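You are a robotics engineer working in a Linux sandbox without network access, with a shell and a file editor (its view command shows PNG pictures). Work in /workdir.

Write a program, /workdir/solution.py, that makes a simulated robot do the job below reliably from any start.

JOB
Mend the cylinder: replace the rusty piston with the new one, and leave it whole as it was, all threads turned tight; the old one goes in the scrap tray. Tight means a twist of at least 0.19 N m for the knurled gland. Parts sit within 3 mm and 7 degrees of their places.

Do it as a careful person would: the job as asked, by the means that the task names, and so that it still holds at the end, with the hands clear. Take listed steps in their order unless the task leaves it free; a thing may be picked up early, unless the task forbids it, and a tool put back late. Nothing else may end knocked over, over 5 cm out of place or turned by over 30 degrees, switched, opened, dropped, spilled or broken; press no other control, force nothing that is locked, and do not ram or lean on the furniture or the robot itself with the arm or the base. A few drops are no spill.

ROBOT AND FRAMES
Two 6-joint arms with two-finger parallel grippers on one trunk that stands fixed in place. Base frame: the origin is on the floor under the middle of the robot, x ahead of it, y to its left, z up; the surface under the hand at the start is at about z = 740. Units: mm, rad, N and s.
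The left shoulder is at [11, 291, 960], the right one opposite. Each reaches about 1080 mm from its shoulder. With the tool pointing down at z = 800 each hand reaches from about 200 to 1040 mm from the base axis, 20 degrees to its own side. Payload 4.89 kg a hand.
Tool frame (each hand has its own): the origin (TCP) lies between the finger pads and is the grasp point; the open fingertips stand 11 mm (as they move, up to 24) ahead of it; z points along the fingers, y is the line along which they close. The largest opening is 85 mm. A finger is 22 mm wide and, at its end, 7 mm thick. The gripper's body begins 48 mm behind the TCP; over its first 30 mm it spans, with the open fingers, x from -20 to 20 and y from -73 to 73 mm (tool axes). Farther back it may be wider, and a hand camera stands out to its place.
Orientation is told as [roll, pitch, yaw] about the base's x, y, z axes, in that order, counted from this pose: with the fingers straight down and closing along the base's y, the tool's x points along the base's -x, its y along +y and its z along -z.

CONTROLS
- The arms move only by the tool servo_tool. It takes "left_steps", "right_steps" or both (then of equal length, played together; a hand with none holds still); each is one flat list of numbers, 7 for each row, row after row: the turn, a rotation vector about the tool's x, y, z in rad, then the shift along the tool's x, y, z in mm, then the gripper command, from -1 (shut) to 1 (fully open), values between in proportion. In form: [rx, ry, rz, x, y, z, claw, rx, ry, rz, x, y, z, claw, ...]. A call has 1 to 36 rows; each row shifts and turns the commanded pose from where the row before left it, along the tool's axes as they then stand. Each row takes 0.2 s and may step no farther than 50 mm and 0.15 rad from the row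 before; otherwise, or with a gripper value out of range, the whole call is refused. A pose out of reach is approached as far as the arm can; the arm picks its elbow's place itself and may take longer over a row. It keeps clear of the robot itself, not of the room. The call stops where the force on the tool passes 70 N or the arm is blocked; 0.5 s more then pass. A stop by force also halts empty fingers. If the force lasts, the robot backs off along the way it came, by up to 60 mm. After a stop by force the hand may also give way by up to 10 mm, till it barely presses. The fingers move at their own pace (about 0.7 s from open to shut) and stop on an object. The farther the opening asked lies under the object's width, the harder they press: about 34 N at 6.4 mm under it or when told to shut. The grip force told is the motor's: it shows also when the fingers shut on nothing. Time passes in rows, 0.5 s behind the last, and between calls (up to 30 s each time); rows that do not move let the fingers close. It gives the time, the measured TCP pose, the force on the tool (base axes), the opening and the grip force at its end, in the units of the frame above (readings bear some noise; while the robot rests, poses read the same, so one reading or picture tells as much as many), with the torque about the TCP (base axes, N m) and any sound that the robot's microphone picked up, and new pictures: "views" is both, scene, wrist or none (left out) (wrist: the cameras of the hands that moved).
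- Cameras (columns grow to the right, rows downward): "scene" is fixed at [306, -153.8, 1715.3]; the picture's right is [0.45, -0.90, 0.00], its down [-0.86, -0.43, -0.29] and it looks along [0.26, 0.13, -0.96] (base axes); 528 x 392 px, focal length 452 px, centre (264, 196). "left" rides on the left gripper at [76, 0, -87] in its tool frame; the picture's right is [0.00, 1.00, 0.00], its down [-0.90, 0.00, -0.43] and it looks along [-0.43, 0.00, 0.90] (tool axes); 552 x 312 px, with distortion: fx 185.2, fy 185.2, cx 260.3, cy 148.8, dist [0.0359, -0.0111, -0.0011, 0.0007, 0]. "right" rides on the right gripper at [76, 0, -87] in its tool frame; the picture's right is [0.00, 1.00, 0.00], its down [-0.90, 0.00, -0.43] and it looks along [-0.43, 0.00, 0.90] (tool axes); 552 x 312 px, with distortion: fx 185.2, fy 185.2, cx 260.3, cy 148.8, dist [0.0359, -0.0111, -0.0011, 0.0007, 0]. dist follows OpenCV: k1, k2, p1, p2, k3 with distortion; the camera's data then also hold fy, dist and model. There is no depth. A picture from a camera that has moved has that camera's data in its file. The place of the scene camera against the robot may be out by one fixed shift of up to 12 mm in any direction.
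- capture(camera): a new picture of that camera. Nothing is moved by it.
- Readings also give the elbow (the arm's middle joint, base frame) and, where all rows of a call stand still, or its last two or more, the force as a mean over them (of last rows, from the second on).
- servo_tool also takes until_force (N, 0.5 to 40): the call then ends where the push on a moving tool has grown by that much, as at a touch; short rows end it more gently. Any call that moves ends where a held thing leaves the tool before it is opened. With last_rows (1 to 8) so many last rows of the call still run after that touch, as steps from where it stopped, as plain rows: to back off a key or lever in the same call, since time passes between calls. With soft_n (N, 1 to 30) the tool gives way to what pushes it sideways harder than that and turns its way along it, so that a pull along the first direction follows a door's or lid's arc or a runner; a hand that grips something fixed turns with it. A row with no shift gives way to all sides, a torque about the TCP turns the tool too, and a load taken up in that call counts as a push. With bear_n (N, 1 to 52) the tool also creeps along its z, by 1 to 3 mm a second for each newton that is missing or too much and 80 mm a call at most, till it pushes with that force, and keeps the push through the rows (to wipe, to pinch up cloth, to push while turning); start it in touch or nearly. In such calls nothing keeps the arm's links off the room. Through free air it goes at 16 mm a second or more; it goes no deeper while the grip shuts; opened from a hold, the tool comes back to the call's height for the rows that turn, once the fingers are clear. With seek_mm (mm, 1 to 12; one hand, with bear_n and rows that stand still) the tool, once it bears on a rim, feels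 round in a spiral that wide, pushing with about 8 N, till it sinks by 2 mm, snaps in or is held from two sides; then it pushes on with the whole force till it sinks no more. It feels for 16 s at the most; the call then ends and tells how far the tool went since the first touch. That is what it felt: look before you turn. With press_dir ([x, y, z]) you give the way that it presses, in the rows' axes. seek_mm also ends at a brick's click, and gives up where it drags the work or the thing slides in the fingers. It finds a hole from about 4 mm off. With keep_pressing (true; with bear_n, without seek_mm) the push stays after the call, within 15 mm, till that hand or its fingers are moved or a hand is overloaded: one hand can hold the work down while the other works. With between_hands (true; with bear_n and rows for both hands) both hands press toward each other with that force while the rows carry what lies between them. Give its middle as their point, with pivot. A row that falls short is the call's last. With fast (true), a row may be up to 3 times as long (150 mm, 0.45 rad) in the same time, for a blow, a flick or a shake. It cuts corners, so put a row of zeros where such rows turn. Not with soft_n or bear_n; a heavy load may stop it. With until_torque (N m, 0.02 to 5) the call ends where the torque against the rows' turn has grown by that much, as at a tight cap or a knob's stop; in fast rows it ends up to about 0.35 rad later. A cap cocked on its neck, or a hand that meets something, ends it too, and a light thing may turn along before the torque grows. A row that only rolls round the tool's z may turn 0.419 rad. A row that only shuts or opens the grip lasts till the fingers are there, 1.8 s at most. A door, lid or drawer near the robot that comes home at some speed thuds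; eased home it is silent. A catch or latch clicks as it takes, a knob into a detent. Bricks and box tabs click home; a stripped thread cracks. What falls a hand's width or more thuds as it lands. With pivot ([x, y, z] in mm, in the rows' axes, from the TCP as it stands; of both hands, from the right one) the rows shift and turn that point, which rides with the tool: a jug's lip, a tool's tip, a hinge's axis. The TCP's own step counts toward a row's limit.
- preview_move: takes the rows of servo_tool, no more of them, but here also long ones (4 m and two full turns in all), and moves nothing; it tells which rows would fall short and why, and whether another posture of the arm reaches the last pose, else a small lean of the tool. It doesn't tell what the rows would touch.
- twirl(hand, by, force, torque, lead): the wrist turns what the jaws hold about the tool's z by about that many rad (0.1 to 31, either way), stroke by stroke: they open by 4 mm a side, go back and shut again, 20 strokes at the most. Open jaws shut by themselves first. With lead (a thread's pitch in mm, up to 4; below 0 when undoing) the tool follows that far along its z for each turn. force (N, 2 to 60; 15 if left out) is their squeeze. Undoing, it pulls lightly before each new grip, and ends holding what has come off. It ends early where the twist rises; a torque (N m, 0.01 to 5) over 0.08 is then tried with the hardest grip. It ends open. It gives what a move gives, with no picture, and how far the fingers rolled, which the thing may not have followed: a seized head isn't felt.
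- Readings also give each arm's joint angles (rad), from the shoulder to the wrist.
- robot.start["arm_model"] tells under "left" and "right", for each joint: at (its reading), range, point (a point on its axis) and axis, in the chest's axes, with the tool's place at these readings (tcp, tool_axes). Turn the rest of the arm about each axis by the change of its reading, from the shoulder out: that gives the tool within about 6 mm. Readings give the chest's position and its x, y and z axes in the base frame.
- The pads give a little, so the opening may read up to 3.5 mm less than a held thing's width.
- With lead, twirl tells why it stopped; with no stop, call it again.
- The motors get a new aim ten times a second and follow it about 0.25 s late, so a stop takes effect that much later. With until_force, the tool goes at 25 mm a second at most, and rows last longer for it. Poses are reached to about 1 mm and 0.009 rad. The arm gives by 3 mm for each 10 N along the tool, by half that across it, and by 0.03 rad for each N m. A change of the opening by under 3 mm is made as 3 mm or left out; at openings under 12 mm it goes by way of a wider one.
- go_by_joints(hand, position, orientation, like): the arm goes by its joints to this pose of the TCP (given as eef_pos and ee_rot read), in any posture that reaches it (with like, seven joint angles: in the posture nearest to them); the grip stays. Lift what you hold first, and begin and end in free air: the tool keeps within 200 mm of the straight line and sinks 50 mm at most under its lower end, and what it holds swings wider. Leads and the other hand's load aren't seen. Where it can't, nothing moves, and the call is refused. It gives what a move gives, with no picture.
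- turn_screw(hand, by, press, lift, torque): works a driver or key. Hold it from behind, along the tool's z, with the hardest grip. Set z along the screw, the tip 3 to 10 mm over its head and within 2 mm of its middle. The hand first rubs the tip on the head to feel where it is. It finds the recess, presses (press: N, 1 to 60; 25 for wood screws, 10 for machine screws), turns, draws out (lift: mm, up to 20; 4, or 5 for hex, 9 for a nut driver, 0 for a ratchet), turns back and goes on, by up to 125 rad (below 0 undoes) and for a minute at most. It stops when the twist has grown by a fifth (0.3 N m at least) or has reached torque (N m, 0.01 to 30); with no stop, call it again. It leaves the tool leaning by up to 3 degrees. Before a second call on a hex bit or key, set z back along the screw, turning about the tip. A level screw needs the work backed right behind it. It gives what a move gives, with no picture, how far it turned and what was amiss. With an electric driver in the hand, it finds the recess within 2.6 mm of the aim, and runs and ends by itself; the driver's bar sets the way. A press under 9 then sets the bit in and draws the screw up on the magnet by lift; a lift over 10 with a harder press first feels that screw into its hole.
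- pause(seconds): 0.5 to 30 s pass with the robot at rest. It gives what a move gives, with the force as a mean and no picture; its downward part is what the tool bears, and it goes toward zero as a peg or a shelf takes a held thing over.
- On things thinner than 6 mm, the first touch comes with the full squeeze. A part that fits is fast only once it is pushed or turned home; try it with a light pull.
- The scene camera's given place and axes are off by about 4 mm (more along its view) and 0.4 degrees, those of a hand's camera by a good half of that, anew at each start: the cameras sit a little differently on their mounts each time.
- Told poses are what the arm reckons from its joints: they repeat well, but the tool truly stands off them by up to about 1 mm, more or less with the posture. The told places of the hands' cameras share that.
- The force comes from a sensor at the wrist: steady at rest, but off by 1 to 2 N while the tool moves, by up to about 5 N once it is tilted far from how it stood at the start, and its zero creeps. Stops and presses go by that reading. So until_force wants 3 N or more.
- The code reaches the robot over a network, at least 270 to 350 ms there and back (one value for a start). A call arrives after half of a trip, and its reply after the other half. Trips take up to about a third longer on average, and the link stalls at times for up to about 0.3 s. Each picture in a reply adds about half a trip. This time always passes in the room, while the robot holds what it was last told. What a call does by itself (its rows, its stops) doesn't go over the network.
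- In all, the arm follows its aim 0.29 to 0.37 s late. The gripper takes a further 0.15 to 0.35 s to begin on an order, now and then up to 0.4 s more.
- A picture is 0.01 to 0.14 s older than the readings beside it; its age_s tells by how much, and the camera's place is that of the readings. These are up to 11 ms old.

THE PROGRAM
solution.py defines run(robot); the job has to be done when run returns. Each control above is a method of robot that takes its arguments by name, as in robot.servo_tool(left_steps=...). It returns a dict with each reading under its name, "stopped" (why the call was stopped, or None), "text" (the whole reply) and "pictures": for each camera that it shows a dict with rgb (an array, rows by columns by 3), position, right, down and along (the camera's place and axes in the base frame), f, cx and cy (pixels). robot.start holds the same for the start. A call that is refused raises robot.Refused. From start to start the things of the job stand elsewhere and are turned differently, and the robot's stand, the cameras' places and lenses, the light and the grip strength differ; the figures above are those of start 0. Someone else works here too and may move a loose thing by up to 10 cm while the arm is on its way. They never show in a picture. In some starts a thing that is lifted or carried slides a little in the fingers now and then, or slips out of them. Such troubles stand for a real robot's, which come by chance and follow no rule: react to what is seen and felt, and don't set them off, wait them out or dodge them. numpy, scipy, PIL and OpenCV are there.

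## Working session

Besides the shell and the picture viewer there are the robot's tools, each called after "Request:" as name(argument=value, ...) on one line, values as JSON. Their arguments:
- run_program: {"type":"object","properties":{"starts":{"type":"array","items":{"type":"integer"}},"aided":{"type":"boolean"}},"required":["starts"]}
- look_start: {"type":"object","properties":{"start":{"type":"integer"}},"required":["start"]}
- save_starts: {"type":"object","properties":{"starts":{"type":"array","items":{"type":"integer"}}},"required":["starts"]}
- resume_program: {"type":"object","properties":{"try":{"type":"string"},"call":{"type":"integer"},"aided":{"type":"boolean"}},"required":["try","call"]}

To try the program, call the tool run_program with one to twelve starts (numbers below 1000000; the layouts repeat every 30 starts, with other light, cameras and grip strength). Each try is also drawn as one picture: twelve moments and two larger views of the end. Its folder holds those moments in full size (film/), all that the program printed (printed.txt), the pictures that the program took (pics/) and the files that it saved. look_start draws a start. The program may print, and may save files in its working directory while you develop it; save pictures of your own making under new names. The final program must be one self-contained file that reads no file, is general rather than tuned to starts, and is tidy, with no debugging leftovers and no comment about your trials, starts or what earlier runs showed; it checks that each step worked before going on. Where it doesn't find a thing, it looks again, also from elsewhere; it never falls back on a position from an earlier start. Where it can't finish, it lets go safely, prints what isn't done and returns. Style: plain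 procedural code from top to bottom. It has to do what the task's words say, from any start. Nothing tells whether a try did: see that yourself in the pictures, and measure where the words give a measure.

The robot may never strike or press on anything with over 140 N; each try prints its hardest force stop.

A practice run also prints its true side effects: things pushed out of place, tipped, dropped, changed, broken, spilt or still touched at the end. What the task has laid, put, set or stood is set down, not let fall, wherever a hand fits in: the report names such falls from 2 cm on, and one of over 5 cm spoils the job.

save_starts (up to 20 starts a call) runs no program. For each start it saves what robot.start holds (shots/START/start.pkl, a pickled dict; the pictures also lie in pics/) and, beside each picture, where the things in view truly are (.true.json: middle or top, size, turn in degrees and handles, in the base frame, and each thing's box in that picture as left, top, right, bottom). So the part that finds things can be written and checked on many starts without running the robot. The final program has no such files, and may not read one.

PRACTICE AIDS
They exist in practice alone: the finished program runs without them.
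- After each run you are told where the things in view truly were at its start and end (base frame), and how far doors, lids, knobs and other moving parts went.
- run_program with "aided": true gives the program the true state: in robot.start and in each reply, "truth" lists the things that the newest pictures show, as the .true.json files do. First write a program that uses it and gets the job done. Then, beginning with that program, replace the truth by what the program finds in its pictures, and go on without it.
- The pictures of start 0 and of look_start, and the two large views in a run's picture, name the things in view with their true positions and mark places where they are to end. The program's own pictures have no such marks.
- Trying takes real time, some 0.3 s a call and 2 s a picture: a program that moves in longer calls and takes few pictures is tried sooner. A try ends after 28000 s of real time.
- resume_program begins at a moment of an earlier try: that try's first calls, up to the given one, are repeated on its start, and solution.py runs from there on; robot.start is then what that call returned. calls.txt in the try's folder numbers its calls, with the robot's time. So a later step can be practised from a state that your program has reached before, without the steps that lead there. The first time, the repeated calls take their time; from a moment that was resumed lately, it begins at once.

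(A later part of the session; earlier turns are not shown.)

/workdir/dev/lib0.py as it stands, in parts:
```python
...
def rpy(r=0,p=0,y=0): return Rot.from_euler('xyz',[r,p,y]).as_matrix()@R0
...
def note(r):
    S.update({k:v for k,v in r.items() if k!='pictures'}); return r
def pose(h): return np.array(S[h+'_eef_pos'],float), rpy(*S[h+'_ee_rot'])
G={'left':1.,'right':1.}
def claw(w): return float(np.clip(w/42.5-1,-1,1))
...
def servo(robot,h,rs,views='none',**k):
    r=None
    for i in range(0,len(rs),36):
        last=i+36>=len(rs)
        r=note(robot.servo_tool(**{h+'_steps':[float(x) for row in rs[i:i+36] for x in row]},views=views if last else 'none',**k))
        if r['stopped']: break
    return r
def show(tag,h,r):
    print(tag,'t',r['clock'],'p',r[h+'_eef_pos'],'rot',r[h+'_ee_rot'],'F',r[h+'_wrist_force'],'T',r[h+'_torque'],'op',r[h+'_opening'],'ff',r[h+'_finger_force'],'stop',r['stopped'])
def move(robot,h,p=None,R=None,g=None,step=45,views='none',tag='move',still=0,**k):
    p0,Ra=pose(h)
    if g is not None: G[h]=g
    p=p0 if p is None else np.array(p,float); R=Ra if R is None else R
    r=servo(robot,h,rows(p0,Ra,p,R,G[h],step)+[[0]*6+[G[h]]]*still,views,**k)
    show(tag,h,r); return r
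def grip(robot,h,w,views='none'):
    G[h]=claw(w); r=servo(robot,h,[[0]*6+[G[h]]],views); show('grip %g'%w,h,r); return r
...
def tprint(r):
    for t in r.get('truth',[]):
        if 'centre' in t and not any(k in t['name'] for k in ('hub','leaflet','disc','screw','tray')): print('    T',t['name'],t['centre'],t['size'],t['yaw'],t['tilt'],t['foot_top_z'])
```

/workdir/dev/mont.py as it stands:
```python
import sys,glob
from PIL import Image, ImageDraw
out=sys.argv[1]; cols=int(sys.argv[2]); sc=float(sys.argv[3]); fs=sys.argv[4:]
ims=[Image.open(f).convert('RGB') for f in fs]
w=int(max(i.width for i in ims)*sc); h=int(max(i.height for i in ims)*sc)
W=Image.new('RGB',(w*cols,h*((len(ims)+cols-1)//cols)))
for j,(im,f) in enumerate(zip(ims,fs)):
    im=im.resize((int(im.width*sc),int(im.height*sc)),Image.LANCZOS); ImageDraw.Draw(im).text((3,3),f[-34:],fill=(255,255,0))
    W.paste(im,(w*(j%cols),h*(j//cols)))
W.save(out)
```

```bash
cd /workdir; tail -8 runs/004_start0/calls.txt; grep -v '^    T' runs/004_start0/printed.txt | cut -c1-200 | head -13; cat > dev/e3.py <<'E'
def tp(robot):
    r=robot.capture(camera='scene')
    print('      ',[(t['name'][:9],t['centre'],t['yaw'],t['tilt']) for t in r['truth'] if t['name'] in('cylinder barrel','knurled gland')])
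def run(robot):
    note(robot.start)
    h='right'
    r=grip(robot,h,0)
    for i in range(10):
        r=servo(robot,h,[[0,0,0,0,0,0,-1]]*(3 if i==0 else 0)+[[0,0,-0.05,0,0,0,-1]]*(1 if i<6 else 6),bear_n=20,keep_pressing=True); show('t',h,r)
        if i==0: print(r['text'])
        if i in(0,2,5,7,9): tp(robot)
E
cat dev/lib0.py dev/e3.py > solution.py
```

```text
28 48.8 s servo_tool
29 49.9 s servo_tool
30 51.1 s servo_tool
31 52.2 s servo_tool
32 54.6 s servo_tool
33 62.8 s twirl
34 63.1 s capture
35 63.5 s capture
move t 35.0 p [619.6, -260.3, 960.3] rot [0.0, -0.005, 0.004] F [-0.1, 0.9, -0.2] T [-0.12, 0.03, 0.0] op 18.5 ff 18.9 stop None
move t 37.0 p [620.3, -259.6, 774.9] rot [0.0, 0.0, -0.005] F [0.3, 0.2, 0.0] T [-0.03, 0.07, 0.0] op 18.5 ff 19.4 stop None
move t 38.9 p [619.9, -259.6, 764.7] rot [0.0, 0.004, 0.003] F [0.1, 0.3, 1.3] T [-0.02, 0.02, 0.01] op 18.5 ff 19.9 stop stopped in row 5 (right hand): the force on the tool changed by as much as was
grip 35 t 40.6 p [619.8, -259.7, 764.7] rot [0.0, 0.004, 0.003] F [0.0, 0.0, 0.7] T [-0.02, 0.02, 0.01] op 34.9 ff 0.0 stop None
move t 42.5 p [619.6, -260.0, 940.1] rot [0.0, 0.0, -0.003] F [0.2, 0.0, -0.7] T [0.0, 0.03, -0.02] op 34.9 ff 0.1 stop None
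move t 45.2 p [669.2, -129.5, 939.9] rot [-0.003, 0.002, 0.002] F [-0.1, 0.1, -0.2] T [-0.02, 0.0, -0.02] op 85.3 ff 0.1 stop None
move t 46.7 p [668.7, -129.3, 855.2] rot [0.0, -0.004, 0.002] F [0.1, -0.4, -0.3] T [0.07, 0.02, 0.0] op 85.3 ff 0.2 stop None
z t 48.8 p [668.5, -128.5, 852.1] rot [0.0, -0.005, 0.002] F [0.2, 0.1, 0.3] T [-0.04, 0.04, -0.01] op 85.3 ff 0.1 stop None
z t 49.9 p [669.4, -128.0, 849.1] rot [0.0, -0.005, 0.002] F [0.4, -0.2, 0.5] T [0.02, 0.07, -0.03] op 85.3 ff 0.0 stop None
z t 51.1 p [669.2, -128.1, 846.0] rot [0.0, -0.005, 0.002] F [0.6, 0.3, 0.1] T [-0.04, 0.11, -0.02] op 85.3 ff 0.1 stop None
z t 52.2 p [669.1, -128.3, 843.0] rot [0.0, -0.004, 0.002] F [-0.1, 0.0, 0.1] T [-0.01, 0.0, 0.0] op 85.3 ff 0.0 stop None
grip 50 t 54.6 p [669.1, -128.8, 843.2] rot [-0.002, -0.005, 0.0] F [0.9, -2.7, 0.4] T [-0.02, -0.02, 0.01] op 55.6 ff 26.9 stop None
clock: 62.8
```

Request:
resume_program(try="004_start0", call=32, aided=true)

```text
start 0: the program ran to its end; ended at 76 s after 16 calls; force stops 0; side effects: cyl old rod is still touched; cyl gland is still touched; picture: runs/005_start0/film.png
truly, at the start (base frame, mm): cylinder barrel middle [669.0, -129.0, 784.0], turned -106.0 degrees; new piston middle [502.0, -129.0, 803.0], turned 3.0 degrees; thread guard middle [669.0, -129.0, 881.0], turned -106.0 degrees; knurled gland middle [669.0, -129.0, 832.0], turned -106.0 degrees; rusty piston middle [669.0, -129.0, 825.0], turned -106.0 degrees; scrap tray top [585.0, 172.0, 744.0], turned 68.0 degrees; scrap tray middle [585.0, 172.0, 755.0], turned -112.0 degrees; thick lobed hub middle [531.0, -445.0, 756.0], turned -90.0 degrees; leaflet middle [856.0, 15.0, 873.0], turned -92.0 degrees; thin lobed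 hub middle [661.0, -444.0, 756.0], turned -55.0 degrees
truly, at the end (base frame, mm): cylinder barrel middle [669.0, -128.0, 784.0], turned -105.0 degrees; new piston middle [502.0, -129.0, 803.0], turned 3.0 degrees; thread guard middle [620.0, -260.0, 751.0], turned -105.0 degrees; knurled gland middle [669.0, -128.0, 832.0], turned -19.0 degrees; rusty piston middle [669.0, -128.0, 825.0], turned -37.0 degrees; scrap tray top [585.0, 172.0, 744.0], turned 68.0 degrees; leaflet middle [856.0, 15.0, 873.0], turned -92.0 degrees; scrap tray middle [585.0, 172.0, 755.0], turned -112.0 degrees; thin lobed hub middle [661.0, -444.0, 756.0], turned -55.0 degrees; thick lobed hub middle [531.0, -445.0, 756.0], turned -90.0 degrees
ck: 58.3
left_eef_pos: [552.8, 89.9, 1122.1]
left_ee_rot: [0.0, 0.0, 0.002]
left_wrist_force: [0.5, -0.1, 0.4]
left_torque: [0.02, 0.09, 0.03]
left_opening: 85.3
left_finger_force: 0.1
left_joint angles: [0.361, 0.204, 0.0, 1.396, 1.602, 1.571, 0.363]
left_elbow: [138.0, 383.0, 1376.0]
right_eef_pos: [669.2, -128.8, 842.1]
right_ee_rot: [0.0, -0.009, 0.033]
right_wrist_force: [-2.5, -3.7, 17.1]
right_still pressing with: 20
right_torque: [-0.12, 0.08, -0.35]
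right_opening: 55.6
right_finger_force: 33.5
right_joint angles: [0.246, 0.602, 0.0, 1.587, 2.197, 1.573, 0.213]
right_elbow: [292.0, -353.9, 1310.0]
right joints allow a turn about the tool's z of: [2.793, -3.142]
chest position: [-0.5, 0.2, 959.9]
chest axes: [[1.0, 0.0, 0.0004], [0.0, 1.0, 0.0], [-0.0004, 0.0, 1.0]]
       [('cylinder ', [669.0, -129.0, 784.0], -106.0, 0), ('knurled g', [669.0, -129.0, 832.0], -104.0, 0)]
t t 60.0 p [669.4, -128.6, 841.9] rot [-0.002, -0.012, 0.085] F [-2.2, -3.7, 18.5] T [-0.08, 0.11, -0.36] op 55.6 ff 34.1 stop None
t t 61.1 p [669.5, -128.5, 841.6] rot [-0.002, -0.013, 0.138] F [0.1, -3.0, 19.1] T [-0.09, 0.17, -0.32] op 55.6 ff 33.3 stop None
       [('cylinder ', [669.0, -129.0, 784.0], -105.0, 0), ('knurled g', [669.0, -129.0, 832.0], -98.0, 0)]
t t 62.7 p [669.7, -128.5, 841.4] rot [0.004, -0.007, 0.185] F [-1.5, -0.6, 18.6] T [-0.1, 0.05, -0.29] op 55.6 ff 33.9 stop None
t t 63.9 p [669.7, -128.4, 840.3] rot [0.002, -0.009, 0.237] F [-1.4, -0.4, 19.0] T [-0.06, 0.03, -0.25] op 55.6 ff 33.8 stop None
t t 65.3 p [669.7, -128.3, 840.0] rot [-0.002, -0.01, 0.29] F [-1.0, -0.8, 18.0] T [-0.02, 0.09, -0.23] op 55.6 ff 33.9 stop None
       [('cylinder ', [669.0, -129.0, 784.0], -105.0, 0), ('knurled g', [669.0, -129.0, 832.0], -89.0, 0)]
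t t 68.0 p [669.8, -127.8, 839.5] rot [-0.005, -0.009, 0.593] F [-2.0, -0.6, 18.0] T [-0.02, 0.0, -0.08] op 55.6 ff 33.5 stop None
t t 70.2 p [669.6, -127.6, 839.5] rot [-0.006, -0.007, 0.892] F [-2.0, -1.1, 20.5] T [-0.04, 0.16, -0.14] op 55.6 ff 33.3 stop None
       [('cylinder ', [669.0, -128.0, 784.0], -105.0, 0), ('knurled g', [669.0, -128.0, 832.0], -54.0, 0)]
t t 72.8 p [669.4, -127.4, 839.5] rot [-0.005, -0.007, 1.192] F [-0.8, -1.0, 18.8] T [-0.03, 0.25, -0.11] op 55.6 ff 33.7 stop None
t t 75.0 p [669.2, -127.7, 839.5] rot [-0.005, -0.009, 1.494] F [-5.3, 0.4, 21.9] T [-0.11, 0.29, -0.13] op 55.6 ff 33.0 stop None
       [('cylinder ', [669.0, -128.0, 784.0], -105.0, 0), ('knurled g', [669.0, -128.0, 832.0], -19.0, 0)]
```

```bash
cd /workdir; tail -2 runs/005_start0/calls.txt; cat > dev/e4.py <<'E'
def tp(robot):
    r=robot.capture(camera='scene')
    print('      ',[(t['name'][:9],t['centre'],t['foot_top_z'],t['yaw'],t['tilt']) for t in r['truth'] if t['name'] in('cylinder barrel','knurled gland')])
def run(robot):
    note(robot.start)
    h='right'; c=np.array([669.3,-128.3,0.])
    grip(robot,h,66)
    for i in range(8):
        r=move(robot,h,c+[0,0,844+0.3*i],rpy(0,0,0)); r=move(robot,h,c+[0,0,844+.3*i],rpy(0,0,-1.57))
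        grip(robot,h,0)
        for j in range(2):
            r=servo(robot,h,[[0,0,0,0,0,0,-1]]*(3 if j==0 else 0)+[[0,0,-0.157,0,0,0,-1]]*10,bear_n=6); show('t',h,r)
        tp(robot)
        p,R=pose(h)
        r=servo(robot,h,[[0,0,0,0,0,-2,-1]]*2+[[0,0,0,0,0,0,-1]]*4); show('pull',h,r); print(r[h+'_mean force'])
        tp(robot)
        r=move(robot,h,p,R,still=3)
        grip(robot,h,66)
E
cat dev/lib0.py dev/e4.py > solution.py
```

```text
47 75.0 s servo_tool
48 75.3 s capture
```

Request:
resume_program(try="005_start0", call=48, aided=true)

```text
start 0: the program ran to its end; ended at 253 s after 81 calls; force stops 0; side effects: none; picture: runs/006_start0/film.png
truly, at the start (base frame, mm): cylinder barrel middle [669.0, -129.0, 784.0], turned -106.0 degrees; new piston middle [502.0, -129.0, 803.0], turned 3.0 degrees; thread guard middle [669.0, -129.0, 881.0], turned -106.0 degrees; knurled gland middle [669.0, -129.0, 832.0], turned -106.0 degrees; rusty piston middle [669.0, -129.0, 825.0], turned -106.0 degrees; scrap tray top [585.0, 172.0, 744.0], turned 68.0 degrees; scrap tray middle [585.0, 172.0, 755.0], turned -112.0 degrees; thick lobed hub middle [531.0, -445.0, 756.0], turned -90.0 degrees; leaflet middle [856.0, 15.0, 873.0], turned -92.0 degrees; thin lobed hub middle [661.0, -444.0, 756.0], turned -55.0 degrees
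truly, at the end (base frame, mm): cylinder barrel middle [670.0, -128.0, 784.0], turned -105.0 degrees; new piston middle [502.0, -129.0, 803.0], turned 3.0 degrees; thread guard middle [620.0, -260.0, 751.0], turned -105.0 degrees; knurled gland middle [670.0, -128.0, 836.0], turned -19.0 degrees; rusty piston middle [670.0, -128.0, 825.0], turned 162.0 degrees; scrap tray top [585.0, 172.0, 744.0], turned 68.0 degrees; leaflet middle [856.0, 15.0, 873.0], turned -92.0 degrees; scrap tray middle [585.0, 172.0, 755.0], turned -112.0 degrees; thin lobed hub middle [661.0, -444.0, 756.0], turned -55.0 degrees; thick lobed hub middle [531.0, -445.0, 756.0], turned -90.0 degrees
] F [0.5, -0.5, -0.4] T [0.06, 0.09, -0.01] op 66.4 ff 0.0 stop None
grip 0 t 217.8 p [669.5, -128.4, 846.6] rot [-0.002, -0.004, -1.569] F [0.5, -0.5, -0.5] T [0.03, 0.09, -0.01] op 56.1 ff 33.1 stop None
t t 221.4 p [669.6, -128.2, 846.5] rot [-0.002, -0.003, -0.009] F [-0.3, 0.6, 8.0] T [-0.12, 0.11, -0.07] op 56.1 ff 33.5 stop None
t t 224.3 p [669.7, -127.9, 846.5] rot [-0.002, 0.0, 1.567] F [0.5, 1.2, 5.5] T [-0.04, 0.15, -0.05] op 56.1 ff 34.0 stop None
       [('cylinder ', [670.0, -128.0, 784.0], [740.0, 828.0], -105.0, 0), ('knurled g', [670.0, -128.0, 836.0], [821.0, 852.0], 160.0, 0)]
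pull t 226.9 p [669.2, -128.1, 846.7] rot [-0.002, 0.0, 1.569] F [0.9, -0.1, -0.3] T [0.01, 0.14, -0.01] op 56.1 ff 33.9 stop None
[1.25, 0.05, -0.3]
       [('cylinder ', [670.0, -128.0, 784.0], [740.0, 828.0], -105.0, 0), ('knurled g', [669.0, -128.0, 836.0], [821.0, 852.0], 160.0, 0)]
move t 229.1 p [669.3, -128.0, 846.5] rot [-0.002, 0.0, 1.569] F [0.7, 0.2, 0.0] T [-0.02, 0.11, -0.02] op 56.1 ff 33.1 stop None
grip 66 t 230.7 p [669.3, -128.0, 846.6] rot [-0.002, 0.0, 1.569] F [0.6, 0.1, -0.2] T [-0.01, 0.1, -0.01] op 66.4 ff 0.0 stop None
move t 234.0 p [669.4, -128.0, 847.0] rot [0.0, 0.006, -0.002] F [0.3, 0.0, 0.1] T [0.0, 0.06, -0.01] op 66.4 ff 0.1 stop None
move t 237.4 p [669.9, -127.9, 846.0] rot [0.0, 0.0, -1.573] F [0.5, 0.1, 0.1] T [-0.03, 0.09, -0.01] op 66.4 ff 0.1 stop None
grip 0 t 239.6 p [669.8, -128.0, 845.9] rot [-0.003, 0.0, -1.571] F [0.6, 0.1, 0.2] T [-0.04, 0.1, -0.01] op 56.1 ff 33.9 stop None
t t 243.2 p [669.8, -128.1, 845.9] rot [-0.005, 0.0, -0.005] F [-1.5, -0.6, 5.9] T [-0.05, 0.13, -0.05] op 56.1 ff 33.7 stop None
t t 246.1 p [670.1, -128.7, 846.0] rot [-0.002, 0.0, 1.571] F [-1.6, -1.0, 6.2] T [0.05, 0.02, -0.05] op 56.1 ff 34.5 stop None
       [('cylinder ', [670.0, -128.0, 784.0], [740.0, 828.0], -105.0, 0), ('knurled g', [670.0, -128.0, 836.0], [821.0, 852.0], -20.0, 0)]
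pull t 248.7 p [669.6, -128.3, 846.1] rot [-0.002, 0.003, 1.571] F [1.2, -2.3, -2.5] T [-0.09, 0.14, -0.01] op 56.1 ff 33.4 stop None
[1.02, -1.85, -2.19]
       [('cylinder ', [670.0, -128.0, 784.0], [740.0, 828.0], -105.0, 0), ('knurled g', [670.0, -128.0, 836.0], [821.0, 852.0], -20.0, 0)]
move t 250.9 p [669.7, -128.3, 846.4] rot [-0.002, 0.002, 1.571] F [0.7, 0.0, -2.3] T [-0.07, 0.11, -0.01] op 56.1 ff 33.4 stop None
grip 66 t 252.5 p [670.2, -128.5, 847.4] rot [-0.002, 0.002, 1.571] F [0.3, 0.2, -0.3] T [-0.03, 0.08, -0.01] op 66.4 ff 0.0 stop None
```

```bash
cd /workdir; d=$(ls -d runs/* | tail -1); echo $d; grep -v '^move\|^grip' $d/printed.txt | cut -c1-200
```

```text
runs/006_start0
t t 89.6 p [669.4, -128.7, 840.3] rot [0.002, 0.0, -0.012] F [2.1, 1.4, 5.8] T [-0.05, 0.1, -0.05] op 56.1 ff 33.3 stop None
t t 92.6 p [669.1, -128.3, 840.7] rot [0.003, -0.005, 1.56] F [1.5, 1.0, 6.1] T [-0.05, 0.14, -0.05] op 56.1 ff 33.6 stop None
       [('cylinder ', [669.0, -129.0, 784.0], [740.0, 828.0], -105.0, 0), ('knurled g', [669.0, -129.0, 833.0], [817.0, 848.0], 161.0, 0)]
pull t 95.2 p [668.5, -128.5, 840.7] rot [0.003, -0.005, 1.562] F [2.4, 1.6, -2.2] T [-0.05, 0.01, -0.02] op 56.1 ff 33.6 stop None
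[2.53, 1.53, -1.8]
       [('cylinder ', [668.0, -129.0, 784.0], [740.0, 828.0], -105.0, 0), ('knurled g', [668.0, -129.0, 833.0], [817.0, 848.0], 161.0, 0)]
t t 111.4 p [669.4, -128.8, 844.5] rot [-0.004, 0.0, -0.004] F [-4.7, -1.6, 7.0] T [-0.15, 0.21, -0.06] op 56.1 ff 33.9 stop None
t t 114.3 p [669.9, -129.1, 844.8] rot [-0.002, 0.0, 1.565] F [-0.6, -1.9, 4.3] T [-0.2, -0.01, -0.06] op 56.1 ff 33.3 stop None
       [('cylinder ', [670.0, -129.0, 784.0], [740.0, 828.0], -105.0, 0), ('knurled g', [670.0, -129.0, 834.0], [818.0, 849.0], -19.0, 0)]
pull t 117.0 p [669.8, -129.0, 844.9] rot [-0.003, 0.0, 1.565] F [1.8, -1.6, -2.3] T [-0.13, 0.06, -0.02] op 56.1 ff 33.7 stop None
[1.76, -1.52, -2.34]
       [('cylinder ', [670.0, -129.0, 784.0], [740.0, 828.0], -105.0, 0), ('knurled g', [670.0, -129.0, 834.0], [818.0, 849.0], -19.0, 0)]
t t 133.3 p [668.9, -128.6, 844.2] rot [0.0, 0.004, -0.009] F [-3.5, -2.2, 7.3] T [-0.01, 0.13, -0.06] op 56.1 ff 33.6 stop None
t t 136.3 p [669.9, -129.5, 844.5] rot [-0.001, 0.004, 1.567] F [1.0, -2.0, 6.8] T [-0.05, 0.18, -0.05] op 56.1 ff 33.3 stop None
       [('cylinder ', [670.0, -128.0, 784.0], [740.0, 828.0], -105.0, 0), ('knurled g', [670.0, -128.0, 834.0], [819.0, 850.0], 160.0, 0)]
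pull t 138.9 p [669.8, -129.4, 844.6] rot [0.0, 0.004, 1.569] F [2.7, -1.7, -1.5] T [-0.06, 0.07, -0.04] op 56.1 ff 33.7 stop None
[2.8, -1.56, -1.31]
       [('cylinder ', [670.0, -128.0, 784.0], [740.0, 828.0], -105.0, 0), ('knurled g', [670.0, -128.0, 834.0], [819.0, 850.0], 160.0, 0)]
t t 155.1 p [669.5, -128.5, 845.9] rot [0.003, -0.001, 0.002] F [-1.5, -0.6, 6.7] T [-0.05, 0.13, -0.05] op 56.1 ff 33.7 stop None
t t 158.1 p [669.4, -128.6, 846.4] rot [0.004, -0.007, 1.572] F [0.4, 0.2, 4.6] T [-0.1, 0.35, -0.05] op 56.1 ff 33.8 stop None
       [('cylinder ', [670.0, -128.0, 784.0], [740.0, 828.0], -105.0, 0), ('knurled g', [670.0, -128.0, 835.0], [820.0, 851.0], -19.0, 0)]
pull t 160.6 p [669.4, -128.6, 846.4] rot [0.004, -0.009, 1.572] F [0.6, 0.5, -2.9] T [-0.03, 0.12, 0.01] op 56.1 ff 33.6 stop None
[0.85, 0.58, -2.6]
       [('cylinder ', [670.0, -128.0, 784.0], [740.0, 828.0], -105.0, 0), ('knurled g', [670.0, -128.0, 835.0], [820.0, 851.0], -19.0, 0)]
t t 177.1 p [669.8, -128.5, 846.1] rot [-0.002, 0.0, -0.005] F [-1.3, -0.5, 6.1] T [-0.03, 0.12, -0.07] op 56.1 ff 33.3 stop None
t t 180.0 p [669.8, -128.5, 846.6] rot [0.0, 0.0, 1.566] F [-1.4, -0.1, 6.7] T [-0.08, 0.12, -0.05] op 56.1 ff 33.7 stop None
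       [('cylinder ', [670.0, -128.0, 784.0], [740.0, 828.0], -105.0, 0), ('knurled g', [670.0, -128.0, 836.0], [820.0, 851.0], 160.0, 0)]
pull t 182.7 p [669.8, -128.5, 846.6] rot [0.0, 0.0, 1.568] F [0.2, 0.3, -2.9] T [-0.03, 0.04, -0.05] op 56.1 ff 33.6 stop None
[0.37, 0.57, -2.41]
       [('cylinder ', [670.0, -128.0, 784.0], [740.0, 828.0], -105.0, 0), ('knurled g', [670.0, -128.0, 836.0], [820.0, 851.0], 160.0, 0)]
t t 199.1 p [669.3, -128.4, 846.2] rot [0.002, 0.0, -0.006] F [-1.1, -0.3, 4.1] T [-0.03, 0.07, -0.05] op 56.1 ff 33.6 stop None
t t 202.2 p [669.6, -128.1, 846.1] rot [0.002, -0.001, 1.569] F [0.5, 1.1, 5.8] T [-0.11, 0.08, -0.03] op 56.1 ff 33.8 stop None
       [('cylinder ', [670.0, -128.0, 784.0], [740.0, 828.0], -105.0, 0), ('knurled g', [670.0, -128.0, 836.0], [821.0, 852.0], -20.0, 0)]
pull t 204.8 p [669.5, -128.1, 846.1] rot [0.002, -0.001, 1.571] F [0.1, 0.2, -0.2] T [-0.05, 0.02, -0.01] op 56.1 ff 33.2 stop None
[0.23, 0.32, -0.15]
       [('cylinder ', [670.0, -128.0, 784.0], [740.0, 828.0], -105.0, 0), ('knurled g', [670.0, -128.0, 836.0], [821.0, 852.0], -19.0, 0)]
t t 221.4 p [669.6, -128.2, 846.5] rot [-0.002, -0.003, -0.009] F [-0.3, 0.6, 8.0] T [-0.12, 0.11, -0.07] op 56.1 ff 33.5 stop None
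t t 224.3 p [669.7, -127.9, 846.5] rot [-0.002, 0.0, 1.567] F [0.5, 1.2, 5.5] T [-0.04, 0.15, -0.05] op 56.1 ff 34.0 stop None
       [('cylinder ', [670.0, -128.0, 784.0], [740.0, 828.0], -105.0, 0), ('knurled g', [670.0, -128.0, 836.0], [821.0, 852.0], 160.0, 0)]
pull t 226.9 p [669.2, -128.1, 846.7] rot [-0.002, 0.0, 1.569] F [0.9, -0.1, -0.3] T [0.01, 0.14, -0.01] op 56.1 ff 33.9 stop None
[1.25, 0.05, -0.3]
       [('cylinder ', [670.0, -128.0, 784.0], [740.0, 828.0], -105.0, 0), ('knurled g', [669.0, -128.0, 836.0], [821.0, 852.0], 160.0, 0)]
t t 243.2 p [669.8, -128.1, 845.9] rot [-0.005, 0.0, -0.005] F [-1.5, -0.6, 5.9] T [-0.05, 0.13, -0.05] op 56.1 ff 33.7 stop None
t t 246.1 p [670.1, -128.7, 846.0] rot [-0.002, 0.0, 1.571] F [-1.6, -1.0, 6.2] T [0.05, 0.02, -0.05] op 56.1 ff 34.5 stop None
       [('cylinder ', [670.0, -128.0, 784.0], [740.0, 828.0], -105.0, 0), ('knurled g', [670.0, -128.0, 836.0], [821.0, 852.0], -20.0, 0)]
pull t 248.7 p [669.6, -128.3, 846.1] rot [-0.002, 0.003, 1.571] F [1.2, -2.3, -2.5] T [-0.09, 0.14, -0.01] op 56.1 ff 33.4 stop None
[1.02, -1.85, -2.19]
       [('cylinder ', [670.0, -128.0, 784.0], [740.0, 828.0], -105.0, 0), ('knurled g', [670.0, -128.0, 836.0], [821.0, 852.0], -20.0, 0)]
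```

```bash
cd /workdir; d=$(ls -d runs/* | tail -1); grep -v '^  \|^\[' $d/printed.txt | cut -c1-150 | head -26; tail -12 $d/calls.txt
```

```text
grip 66 t 77.4 p [670.0, -127.7, 839.5] rot [-0.012, -0.005, 1.494] F [-1.0, -0.1, 18.7] T [-0.03, 0.04, -0.02] op 65.9 ff 0.1 stop None
move t 80.5 p [669.1, -128.2, 839.6] rot [-0.005, 0.005, 0.011] F [0.3, 0.2, 9.3] T [-0.04, 0.09, 0.08] op 65.9 ff 0.1 stop None
move t 83.9 p [668.3, -129.0, 839.7] rot [-0.001, 0.002, -1.579] F [0.3, 0.5, 0.1] T [-0.07, 0.06, -0.01] op 65.9 ff 0.2 stop None
grip 0 t 86.1 p [669.0, -129.1, 840.0] rot [0.002, 0.005, -1.579] F [3.0, 1.5, 2.3] T [0.07, -0.13, -0.01] op 56.1 ff 34.1 stop None
t t 89.6 p [669.4, -128.7, 840.3] rot [0.002, 0.0, -0.012] F [2.1, 1.4, 5.8] T [-0.05, 0.1, -0.05] op 56.1 ff 33.3 stop None
t t 92.6 p [669.1, -128.3, 840.7] rot [0.003, -0.005, 1.56] F [1.5, 1.0, 6.1] T [-0.05, 0.14, -0.05] op 56.1 ff 33.6 stop None
pull t 95.2 p [668.5, -128.5, 840.7] rot [0.003, -0.005, 1.562] F [2.4, 1.6, -2.2] T [-0.05, 0.01, -0.02] op 56.1 ff 33.6 stop None
move t 97.4 p [668.5, -128.6, 840.7] rot [0.003, -0.005, 1.562] F [0.0, 3.0, -2.0] T [-0.03, 0.0, -0.01] op 56.1 ff 33.1 stop None
grip 66 t 99.0 p [668.4, -128.8, 841.8] rot [0.003, -0.005, 1.562] F [-0.3, 0.4, -0.5] T [-0.06, -0.05, -0.01] op 66.4 ff 0.0 stop None
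move t 102.3 p [669.8, -128.5, 843.7] rot [-0.002, 0.0, 0.002] F [0.2, 0.4, -0.1] T [-0.03, 0.05, 0.0] op 66.4 ff 0.0 stop None
move t 105.6 p [669.9, -128.6, 843.9] rot [-0.004, -0.002, -1.573] F [0.3, 0.0, -0.2] T [0.0, 0.06, 0.01] op 66.4 ff 0.0 stop None
grip 0 t 107.8 p [669.5, -128.4, 844.0] rot [-0.004, -0.002, -1.574] F [-2.8, -1.0, 0.5] T [-0.05, 0.05, 0.0] op 56.1 ff 33.9 stop None
t t 111.4 p [669.4, -128.8, 844.5] rot [-0.004, 0.0, -0.004] F [-4.7, -1.6, 7.0] T [-0.15, 0.21, -0.06] op 56.1 ff 33.9 stop None
t t 114.3 p [669.9, -129.1, 844.8] rot [-0.002, 0.0, 1.565] F [-0.6, -1.9, 4.3] T [-0.2, -0.01, -0.06] op 56.1 ff 33.3 stop None
pull t 117.0 p [669.8, -129.0, 844.9] rot [-0.003, 0.0, 1.565] F [1.8, -1.6, -2.3] T [-0.13, 0.06, -0.02] op 56.1 ff 33.7 stop None
move t 119.1 p [669.8, -129.0, 844.9] rot [-0.003, 0.0, 1.565] F [1.8, -1.5, -2.5] T [-0.11, 0.06, -0.01] op 56.1 ff 33.6 stop None
grip 66 t 120.7 p [669.9, -128.7, 846.0] rot [-0.003, 0.0, 1.565] F [0.4, 0.3, -0.3] T [-0.05, 0.1, 0.0] op 66.4 ff 0.1 stop None
move t 124.0 p [669.2, -127.7, 845.4] rot [0.0, 0.004, 0.004] F [0.4, 0.0, -0.4] T [0.0, 0.07, 0.01] op 66.4 ff 0.0 stop None
move t 127.4 p [669.6, -127.4, 843.9] rot [-0.002, 0.003, -1.573] F [0.3, 0.1, 0.1] T [-0.02, 0.07, -0.01] op 66.4 ff 0.1 stop None
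grip 0 t 129.8 p [669.8, -127.5, 844.0] rot [0.0, 0.003, -1.571] F [3.1, 1.7, -0.1] T [-0.04, 0.09, 0.01] op 56.1 ff 33.0 stop None
t t 133.3 p [668.9, -128.6, 844.2] rot [0.0, 0.004, -0.009] F [-3.5, -2.2, 7.3] T [-0.01, 0.13, -0.06] op 56.1 ff 33.6 stop None
t t 136.3 p [669.9, -129.5, 844.5] rot [-0.001, 0.004, 1.567] F [1.0, -2.0, 6.8] T [-0.05, 0.18, -0.05] op 56.1 ff 33.3 stop None
pull t 138.9 p [669.8, -129.4, 844.6] rot [0.0, 0.004, 1.569] F [2.7, -1.7, -1.5] T [-0.06, 0.07, -0.04] op 56.1 ff 33.7 stop None
move t 141.1 p [669.8, -129.4, 844.6] rot [0.0, 0.004, 1.569] F [2.7, -1.3, -1.3] T [-0.09, 0.07, -0.02] op 56.1 ff 33.4 stop None
grip 66 t 142.7 p [669.1, -128.4, 845.5] rot [0.002, 0.0, 1.569] F [0.1, 0.0, -0.4] T [-0.01, 0.03, 0.01] op 66.4 ff 0.0 stop None
move t 146.0 p [669.2, -128.4, 845.5] rot [-0.002, 0.0, -0.002] F [0.4, -0.3, -0.2] T [0.04, 0.09, -0.01] op 66.4 ff 0.1 stop None
118 229.1 s servo_tool
119 230.7 s servo_tool
120 234.0 s servo_tool
121 237.4 s servo_tool
122 239.6 s servo_tool
123 243.2 s servo_tool
124 246.1 s servo_tool
125 246.4 s capture
126 248.7 s servo_tool
127 249.0 s capture
128 250.9 s servo_tool
129 252.5 s servo_tool
```

```bash
cd /workdir; cat > dev/e5.py <<'E'
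def mf(robot,h):
    r=servo(robot,h,[[0]*6+[G[h]]]*6); print('   mean',r[h+'_mean force']); return r
def run(robot):
    note(robot.start)
    h='right'; c=np.array([669.8,-128.3,0.]); G[h]=claw(66)
    r=move(robot,h,c+[0,0,846],rpy(0,0,0)); mf(robot,h)
    grip(robot,h,0,views='wrist')
    for z in (850,855,865,890):
        r=move(robot,h,c+[0,0,z],rpy(),step=5); mf(robot,h)
    r=move(robot,h,c+[0,0,940],rpy(),views='wrist',step=10);tprint(r); mf(robot,h)
    d=np.array([540,-260,0.])
    r=move(robot,h,d+[0,0,940],rpy())
    r=move(robot,h,d+[0,0,780],rpy())
    r=move(robot,h,d+[0,0,750],rpy(),until_force=4,step=3,views='wrist');tprint(r)
    r=grip(robot,h,75)
    r=move(robot,h,d+[0,0,830],rpy(),views='wrist');tprint(r)
    r=move(robot,h,d+[0,0,930],rpy())
    r=move(robot,h,c+[70,0,930],rpy(),views='wrist',g=1);tprint(r)
    r=move(robot,h,c+[0,0,930],rpy())
    r=move(robot,h,c+[0,0,875],rpy(),views='wrist');tprint(r); mf(robot,h)
    grip(robot,h,0)
    for z in (880,890,910,930):
        r=move(robot,h,c+[0,0,z],rpy(),step=5); mf(robot,h)
    r=move(robot,h,c+[0,0,960],rpy(),views='both',step=5);tprint(r); mf(robot,h)
    d=np.array([560,-30,0.])
    r=move(robot,h,d+[0,0,960],rpy())
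    r=move(robot,h,d+[0,0,865],rpy())
    r=move(robot,h,d+[0,0,840],rpy(),until_force=4,step=3,views='wrist');tprint(r)
    r=grip(robot,h,85)
    r=move(robot,h,d+[0,0,930],rpy())
    r=move(robot,h,c+[70,0,900],rpy(),views='wrist',g=1);tprint(r)
    r=move(robot,h,c+[0,0,870],rpy(),views='wrist',g=1);tprint(r)
    r=move(robot,h,c+[0,0,930],rpy())
    r=move(robot,h,d+[0,0,930],rpy())
    r=move(robot,h,d+[-50,0,900],rpy(0,-0.6,0))
    r=move(robot,h,d+[-30,0,810],rpy(0,-0.6,0),views='wrist');tprint(r)
E
cat dev/lib0.py dev/e5.py > solution.py
```

```text
(no output)
```

Request:
resume_program(try="006_start0", call=129, aided=true)

```text
start 0: the program ran to its end; ended at 339 s after 45 calls; force stops 0; side effects: none; picture: runs/007_start0/film.png
truly, at the start (base frame, mm): cylinder barrel middle [669.0, -129.0, 784.0], turned -106.0 degrees; new piston middle [502.0, -129.0, 803.0], turned 3.0 degrees; thread guard middle [669.0, -129.0, 881.0], turned -106.0 degrees; knurled gland middle [669.0, -129.0, 832.0], turned -106.0 degrees; rusty piston middle [669.0, -129.0, 825.0], turned -106.0 degrees; scrap tray top [585.0, 172.0, 744.0], turned 68.0 degrees; scrap tray middle [585.0, 172.0, 755.0], turned -112.0 degrees; thick lobed hub middle [531.0, -445.0, 756.0], turned -90.0 degrees; leaflet middle [856.0, 15.0, 873.0], turned -92.0 degrees; thin lobed hub middle [661.0, -444.0, 756.0], turned -55.0 degrees
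truly, at the end (base frame, mm): cylinder barrel middle [670.0, -128.0, 784.0], turned -105.0 degrees; new piston middle [502.0, -129.0, 803.0], turned 3.0 degrees; stop sleeve middle [559.0, -30.0, 770.0], turned 165.0 degrees; thread guard middle [620.0, -260.0, 751.0], turned -105.0 degrees; knurled gland middle [541.0, -260.0, 755.0], turned -20.0 degrees; rusty piston middle [559.0, -30.0, 803.0], turned 166.0 degrees; scrap tray top [585.0, 172.0, 744.0], turned 68.0 degrees; scrap tray middle [585.0, 172.0, 755.0], turned -112.0 degrees; leaflet middle [856.0, 15.0, 873.0], turned -92.0 degrees; thick lobed hub middle [531.0, -445.0, 756.0], turned -90.0 degrees; thin lobed hub middle [661.0, -444.0, 756.0], turned -55.0 degrees
6.0] 166.0 0 [740.0, 866.0]
grip 85 t 327.1 p [559.8, -30.0, 852.9] rot [0.0, 0.0, -0.004] F [0.5, 0.3, 0.1] T [-0.06, 0.1, 0.01] op 84.8 ff 0.0 stop None
move t 328.5 p [559.5, -30.2, 930.0] rot [0.0, 0.002, 0.005] F [0.6, 0.1, 0.0] T [-0.04, 0.09, -0.02] op 84.8 ff 0.1 stop None
move t 330.5 p [740.6, -128.9, 900.3] rot [-0.002, -0.002, -0.003] F [0.1, 0.5, -0.4] T [-0.09, 0.03, -0.01] op 84.8 ff 0.0 stop None
    T cylinder barrel [670.0, -128.0, 784.0] [84.0, 68.0, 88.0] -105.0 0 [740.0, 828.0]
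    T new piston [502.0, -129.0, 803.0] [39.0, 39.0, 126.0] 3.0 0 [740.0, 866.0]
    T thread guard [620.0, -260.0, 751.0] [19.0, 19.0, 23.0] -105.0 0 [740.0, 763.0]
    T knurled gland [541.0, -260.0, 755.0] [56.0, 56.0, 31.0] -20.0 0 [740.0, 771.0]
    T rusty piston [559.0, -30.0, 803.0] [39.0, 39.0, 126.0] 166.0 0 [740.0, 866.0]
move t 332.1 p [669.0, -128.4, 869.7] rot [-0.002, -0.002, -0.003] F [0.5, 0.1, -0.5] T [-0.01, 0.1, -0.03] op 84.8 ff 0.1 stop None
    T cylinder barrel [670.0, -128.0, 784.0] [84.0, 68.0, 88.0] -105.0 0 [740.0, 828.0]
    T new piston [502.0, -129.0, 803.0] [39.0, 39.0, 126.0] 3.0 0 [740.0, 866.0]
    T stop sleeve [559.0, -30.0, 770.0] [28.0, 28.0, 20.0] 165.0 0 [760.0, 780.0]
    T thread guard [620.0, -260.0, 751.0] [19.0, 19.0, 23.0] -105.0 0 [740.0, 763.0]
    T knurled gland [541.0, -260.0, 755.0] [56.0, 56.0, 31.0] -20.0 0 [740.0, 771.0]
    T rusty piston [559.0, -30.0, 803.0] [39.0, 39.0, 126.0] 166.0 0 [740.0, 866.0]
move t 333.6 p [670.1, -128.9, 930.0] rot [0.007, 0.004, 0.006] F [0.9, 0.2, 0.0] T [-0.04, 0.14, -0.01] op 84.8 ff 0.0 stop None
move t 335.3 p [560.3, -29.1, 930.0] rot [-0.003, -0.002, -0.003] F [0.3, 0.1, 0.3] T [-0.02, 0.04, -0.01] op 84.8 ff 0.1 stop None
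move t 337.4 p [509.8, -29.8, 900.6] rot [0.002, -0.6, -0.005] F [0.9, -0.4, -1.6] T [0.06, 0.03, 0.05] op 84.8 ff 0.2 stop None
move t 338.9 p [530.4, -30.6, 808.5] rot [0.0, -0.597, 0.005] F [0.6, -1.2, -1.5] T [0.14, 0.02, 0.1] op 84.8 ff 0.1 stop None
    T cylinder barrel [670.0, -128.0, 784.0] [84.0, 68.0, 88.0] -105.0 0 [740.0, 828.0]
    T new piston [502.0, -129.0, 803.0] [39.0, 39.0, 126.0] 3.0 0 [740.0, 866.0]
    T stop sleeve [559.0, -30.0, 770.0] [28.0, 28.0, 20.0] 165.0 0 [760.0, 780.0]
    T thread guard [620.0, -260.0, 751.0] [19.0, 19.0, 23.0] -105.0 0 [740.0, 763.0]
    T knurled gland [541.0, -260.0, 755.0] [56.0, 56.0, 31.0] -20.0 0 [740.0, 771.0]
    T rusty piston [559.0, -30.0, 803.0] [39.0, 39.0, 126.0] 166.0 0 [740.0, 866.0]
```

```bash
cd /workdir; d=$(ls -d runs/* | tail -1); echo $d; grep -v 'T new\|T thread' $d/printed.txt | cut -c1-150 | awk '!s[$0]++' | head -80; ls $d/pics/*right.png; python3 dev/mont.py v0.png 3 1.2 $(ls $d/pics/*right.png | tail -11)
```

```text
runs/007_start0
move t 255.8 p [670.1, -128.6, 846.0] rot [0.005, 0.002, 0.003] F [0.3, -0.2, 0.0] T [0.04, 0.06, -0.01] op 66.4 ff 0.0 stop None
   mean [0.25, -0.1, 0.07]
grip 0 t 260.4 p [670.0, -128.7, 846.1] rot [0.007, 0.002, 0.005] F [0.6, -0.4, 0.3] T [0.02, 0.14, 0.0] op 56.1 ff 33.9 stop None
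move t 261.7 p [669.8, -128.8, 849.2] rot [-0.002, -0.002, -0.004] F [0.3, 0.0, -2.7] T [-0.02, 0.08, 0.0] op 56.1 ff 33.7 stop None
   mean [0.22, 0.02, -2.65]
move t 265.2 p [670.3, -127.3, 855.6] rot [-0.002, -0.002, -0.004] F [0.1, 0.0, -3.1] T [-0.06, 0.06, -0.02] op 56.1 ff 33.7 stop None
   mean [-0.06, -0.07, -2.53]
move t 268.7 p [670.0, -129.1, 864.5] rot [0.007, 0.004, 0.005] F [0.1, -0.2, -3.0] T [0.01, 0.04, -0.03] op 56.1 ff 34.3 stop None
   mean [0.33, -0.14, -2.8]
move t 273.0 p [669.4, -128.1, 889.9] rot [-0.005, 0.005, -0.003] F [0.3, -0.5, -2.9] T [0.04, 0.04, 0.0] op 56.1 ff 33.8 stop None
   mean [0.15, -0.19, -2.75]
move t 277.3 p [669.8, -128.4, 939.6] rot [-0.002, -0.001, 0.005] F [0.5, -0.3, -3.0] T [0.03, 0.09, -0.02] op 56.1 ff 33.6 stop None
    T cylinder barrel [670.0, -128.0, 784.0] [84.0, 68.0, 88.0] -105.0 0 [740.0, 828.0]
    T stop sleeve [670.0, -129.0, 792.0] [28.0, 28.0, 20.0] 161.0 0 [782.0, 802.0]
    T knurled gland [670.0, -128.0, 930.0] [56.0, 56.0, 31.0] -19.0 1 [914.0, 946.0]
    T rusty piston [670.0, -128.0, 825.0] [39.0, 39.0, 126.0] 162.0 0 [762.0, 888.0]
   mean [0.52, -0.2, -2.96]
move t 281.5 p [539.0, -260.1, 939.5] rot [0.003, -0.005, -0.004] F [0.4, -0.5, -2.4] T [0.06, 0.11, -0.01] op 56.1 ff 33.4 stop None
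move t 283.3 p [540.5, -260.1, 780.0] rot [0.001, 0.0, -0.002] F [0.6, 0.7, -2.1] T [-0.11, 0.11, 0.0] op 56.1 ff 33.4 stop None
move t 285.6 p [540.7, -260.2, 765.6] rot [0.001, 0.002, -0.002] F [0.4, 0.3, -2.0] T [-0.04, 0.08, 0.0] op 56.1 ff 33.3 stop stopped in row 8 (right 
    T knurled gland [541.0, -260.0, 756.0] [56.0, 56.0, 31.0] -20.0 0 [740.0, 771.0]
grip 75 t 287.5 p [540.8, -260.2, 765.8] rot [0.001, 0.002, -0.002] F [0.5, 0.2, 0.1] T [-0.03, 0.09, 0.0] op 75.6 ff 0.0 stop None
move t 288.9 p [539.5, -259.3, 829.6] rot [-0.007, -0.002, 0.007] F [0.7, 0.0, -0.2] T [-0.01, 0.14, -0.01] op 75.6 ff 0.0 stop None
    T knurled gland [541.0, -260.0, 755.0] [56.0, 56.0, 31.0] -20.0 0 [740.0, 771.0]
move t 290.6 p [539.8, -260.4, 930.0] rot [0.001, 0.002, -0.003] F [0.6, 0.3, -0.1] T [-0.05, 0.11, -0.01] op 75.6 ff 0.0 stop None
move t 292.7 p [740.3, -127.6, 930.6] rot [0.0, 0.005, -0.004] F [0.0, 0.0, 0.2] T [-0.02, 0.0, -0.01] op 85.3 ff 0.0 stop None
move t 294.2 p [669.1, -129.7, 929.5] rot [0.005, -0.007, 0.005] F [0.3, 0.0, 0.0] T [-0.01, 0.07, -0.01] op 85.3 ff 0.0 stop None
move t 295.6 p [670.4, -128.1, 875.2] rot [0.002, 0.003, -0.003] F [0.3, 0.3, 0.2] T [-0.04, 0.06, 0.0] op 85.3 ff 0.0 stop None
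   mean [0.12, 0.25, 0.49]
grip 0 t 299.8 p [670.3, -128.2, 875.3] rot [0.002, 0.002, -0.003] F [0.2, 0.1, 0.4] T [-0.03, 0.04, 0.0] op 12.0 ff 33.7 stop None
move t 301.0 p [670.2, -127.9, 879.0] rot [-0.006, 0.0, 0.005] F [0.0, 0.3, -2.0] T [0.08, 0.15, -0.01] op 12.0 ff 33.3 stop None
   mean [0.36, 0.27, -1.7]
move t 304.7 p [669.8, -128.5, 890.0] rot [0.004, 0.002, -0.003] F [0.4, 0.3, -1.6] T [-0.06, 0.05, -0.01] op 12.0 ff 33.6 stop None
   mean [0.43, 0.38, -1.69]
move t 308.8 p [669.7, -128.3, 910.6] rot [-0.003, -0.002, -0.003] F [0.1, 0.8, -1.5] T [-0.02, 0.07, -0.01] op 12.0 ff 33.8 stop None
   mean [0.04, 0.83, -1.48]
move t 312.7 p [669.7, -128.3, 930.1] rot [-0.003, -0.002, 0.005] F [0.5, 0.3, -1.6] T [-0.06, 0.08, -0.03] op 12.0 ff 33.9 stop None
   mean [0.28, 0.5, -1.57]
move t 317.0 p [669.5, -128.5, 960.0] rot [0.003, 0.002, -0.003] F [0.3, -0.1, -2.2] T [0.0, 0.06, 0.0] op 12.0 ff 33.6 stop None
    T stop sleeve [669.0, -128.0, 877.0] [28.0, 28.0, 20.0] 161.0 0 [867.0, 887.0]
    T rusty piston [669.0, -128.0, 910.0] [39.0, 39.0, 126.0] 162.0 0 [847.0, 973.0]
   mean [0.35, -0.21, -2.05]
move t 321.2 p [560.0, -29.9, 959.7] rot [0.002, -0.002, 0.005] F [0.9, 0.0, -2.3] T [-0.01, 0.14, 0.0] op 12.0 ff 33.7 stop None
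move t 322.8 p [559.8, -29.8, 865.4] rot [0.0, 0.0, -0.004] F [0.8, 0.3, -1.8] T [-0.05, 0.13, -0.01] op 12.0 ff 33.8 stop None
move t 325.0 p [560.2, -29.9, 852.9] rot [0.0, 0.0, -0.004] F [1.2, 0.3, 0.9] T [0.0, 0.07, 0.0] op 12.0 ff 33.7 stop stopped in row 7 (right hand): t
    T stop sleeve [559.0, -30.0, 770.0] [28.0, 28.0, 20.0] 165.0 0 [760.0, 780.0]
    T rusty piston [559.0, -30.0, 803.0] [39.0, 39.0, 126.0] 166.0 0 [740.0, 866.0]
grip 85 t 327.1 p [559.8, -30.0, 852.9] rot [0.0, 0.0, -0.004] F [0.5, 0.3, 0.1] T [-0.06, 0.1, 0.01] op 84.8 ff 0.0 stop None
move t 328.5 p [559.5, -30.2, 930.0] rot [0.0, 0.002, 0.005] F [0.6, 0.1, 0.0] T [-0.04, 0.09, -0.02] op 84.8 ff 0.1 stop None
move t 330.5 p [740.6, -128.9, 900.3] rot [-0.002, -0.002, -0.003] F [0.1, 0.5, -0.4] T [-0.09, 0.03, -0.01] op 84.8 ff 0.0 stop None
move t 332.1 p [669.0, -128.4, 869.7] rot [-0.002, -0.002, -0.003] F [0.5, 0.1, -0.5] T [-0.01, 0.1, -0.03] op 84.8 ff 0.1 stop None
move t 333.6 p [670.1, -128.9, 930.0] rot [0.007, 0.004, 0.006] F [0.9, 0.2, 0.0] T [-0.04, 0.14, -0.01] op 84.8 ff 0.0 stop None
move t 335.3 p [560.3, -29.1, 930.0] rot [-0.003, -0.002, -0.003] F [0.3, 0.1, 0.3] T [-0.02, 0.04, -0.01] op 84.8 ff 0.1 stop None
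move t 337.4 p [509.8, -29.8, 900.6] rot [0.002, -0.6, -0.005] F [0.9, -0.4, -1.6] T [0.06, 0.03, 0.05] op 84.8 ff 0.2 stop None
move t 338.9 p [530.4, -30.6, 808.5] rot [0.0, -0.597, 0.005] F [0.6, -1.2, -1.5] T [0.14, 0.02, 0.1] op 84.8 ff 0.1 stop None
runs/007_start0/pics/170_right.png
runs/007_start0/pics/180_right.png
runs/007_start0/pics/184_right.png
runs/007_start0/pics/187_right.png
runs/007_start0/pics/189_right.png
runs/007_start0/pics/191_right.png
runs/007_start0/pics/203_right.png
runs/007_start0/pics/207_right.png
runs/007_start0/pics/210_right.png
runs/007_start0/pics/211_right.png
runs/007_start0/pics/216_right.png
```

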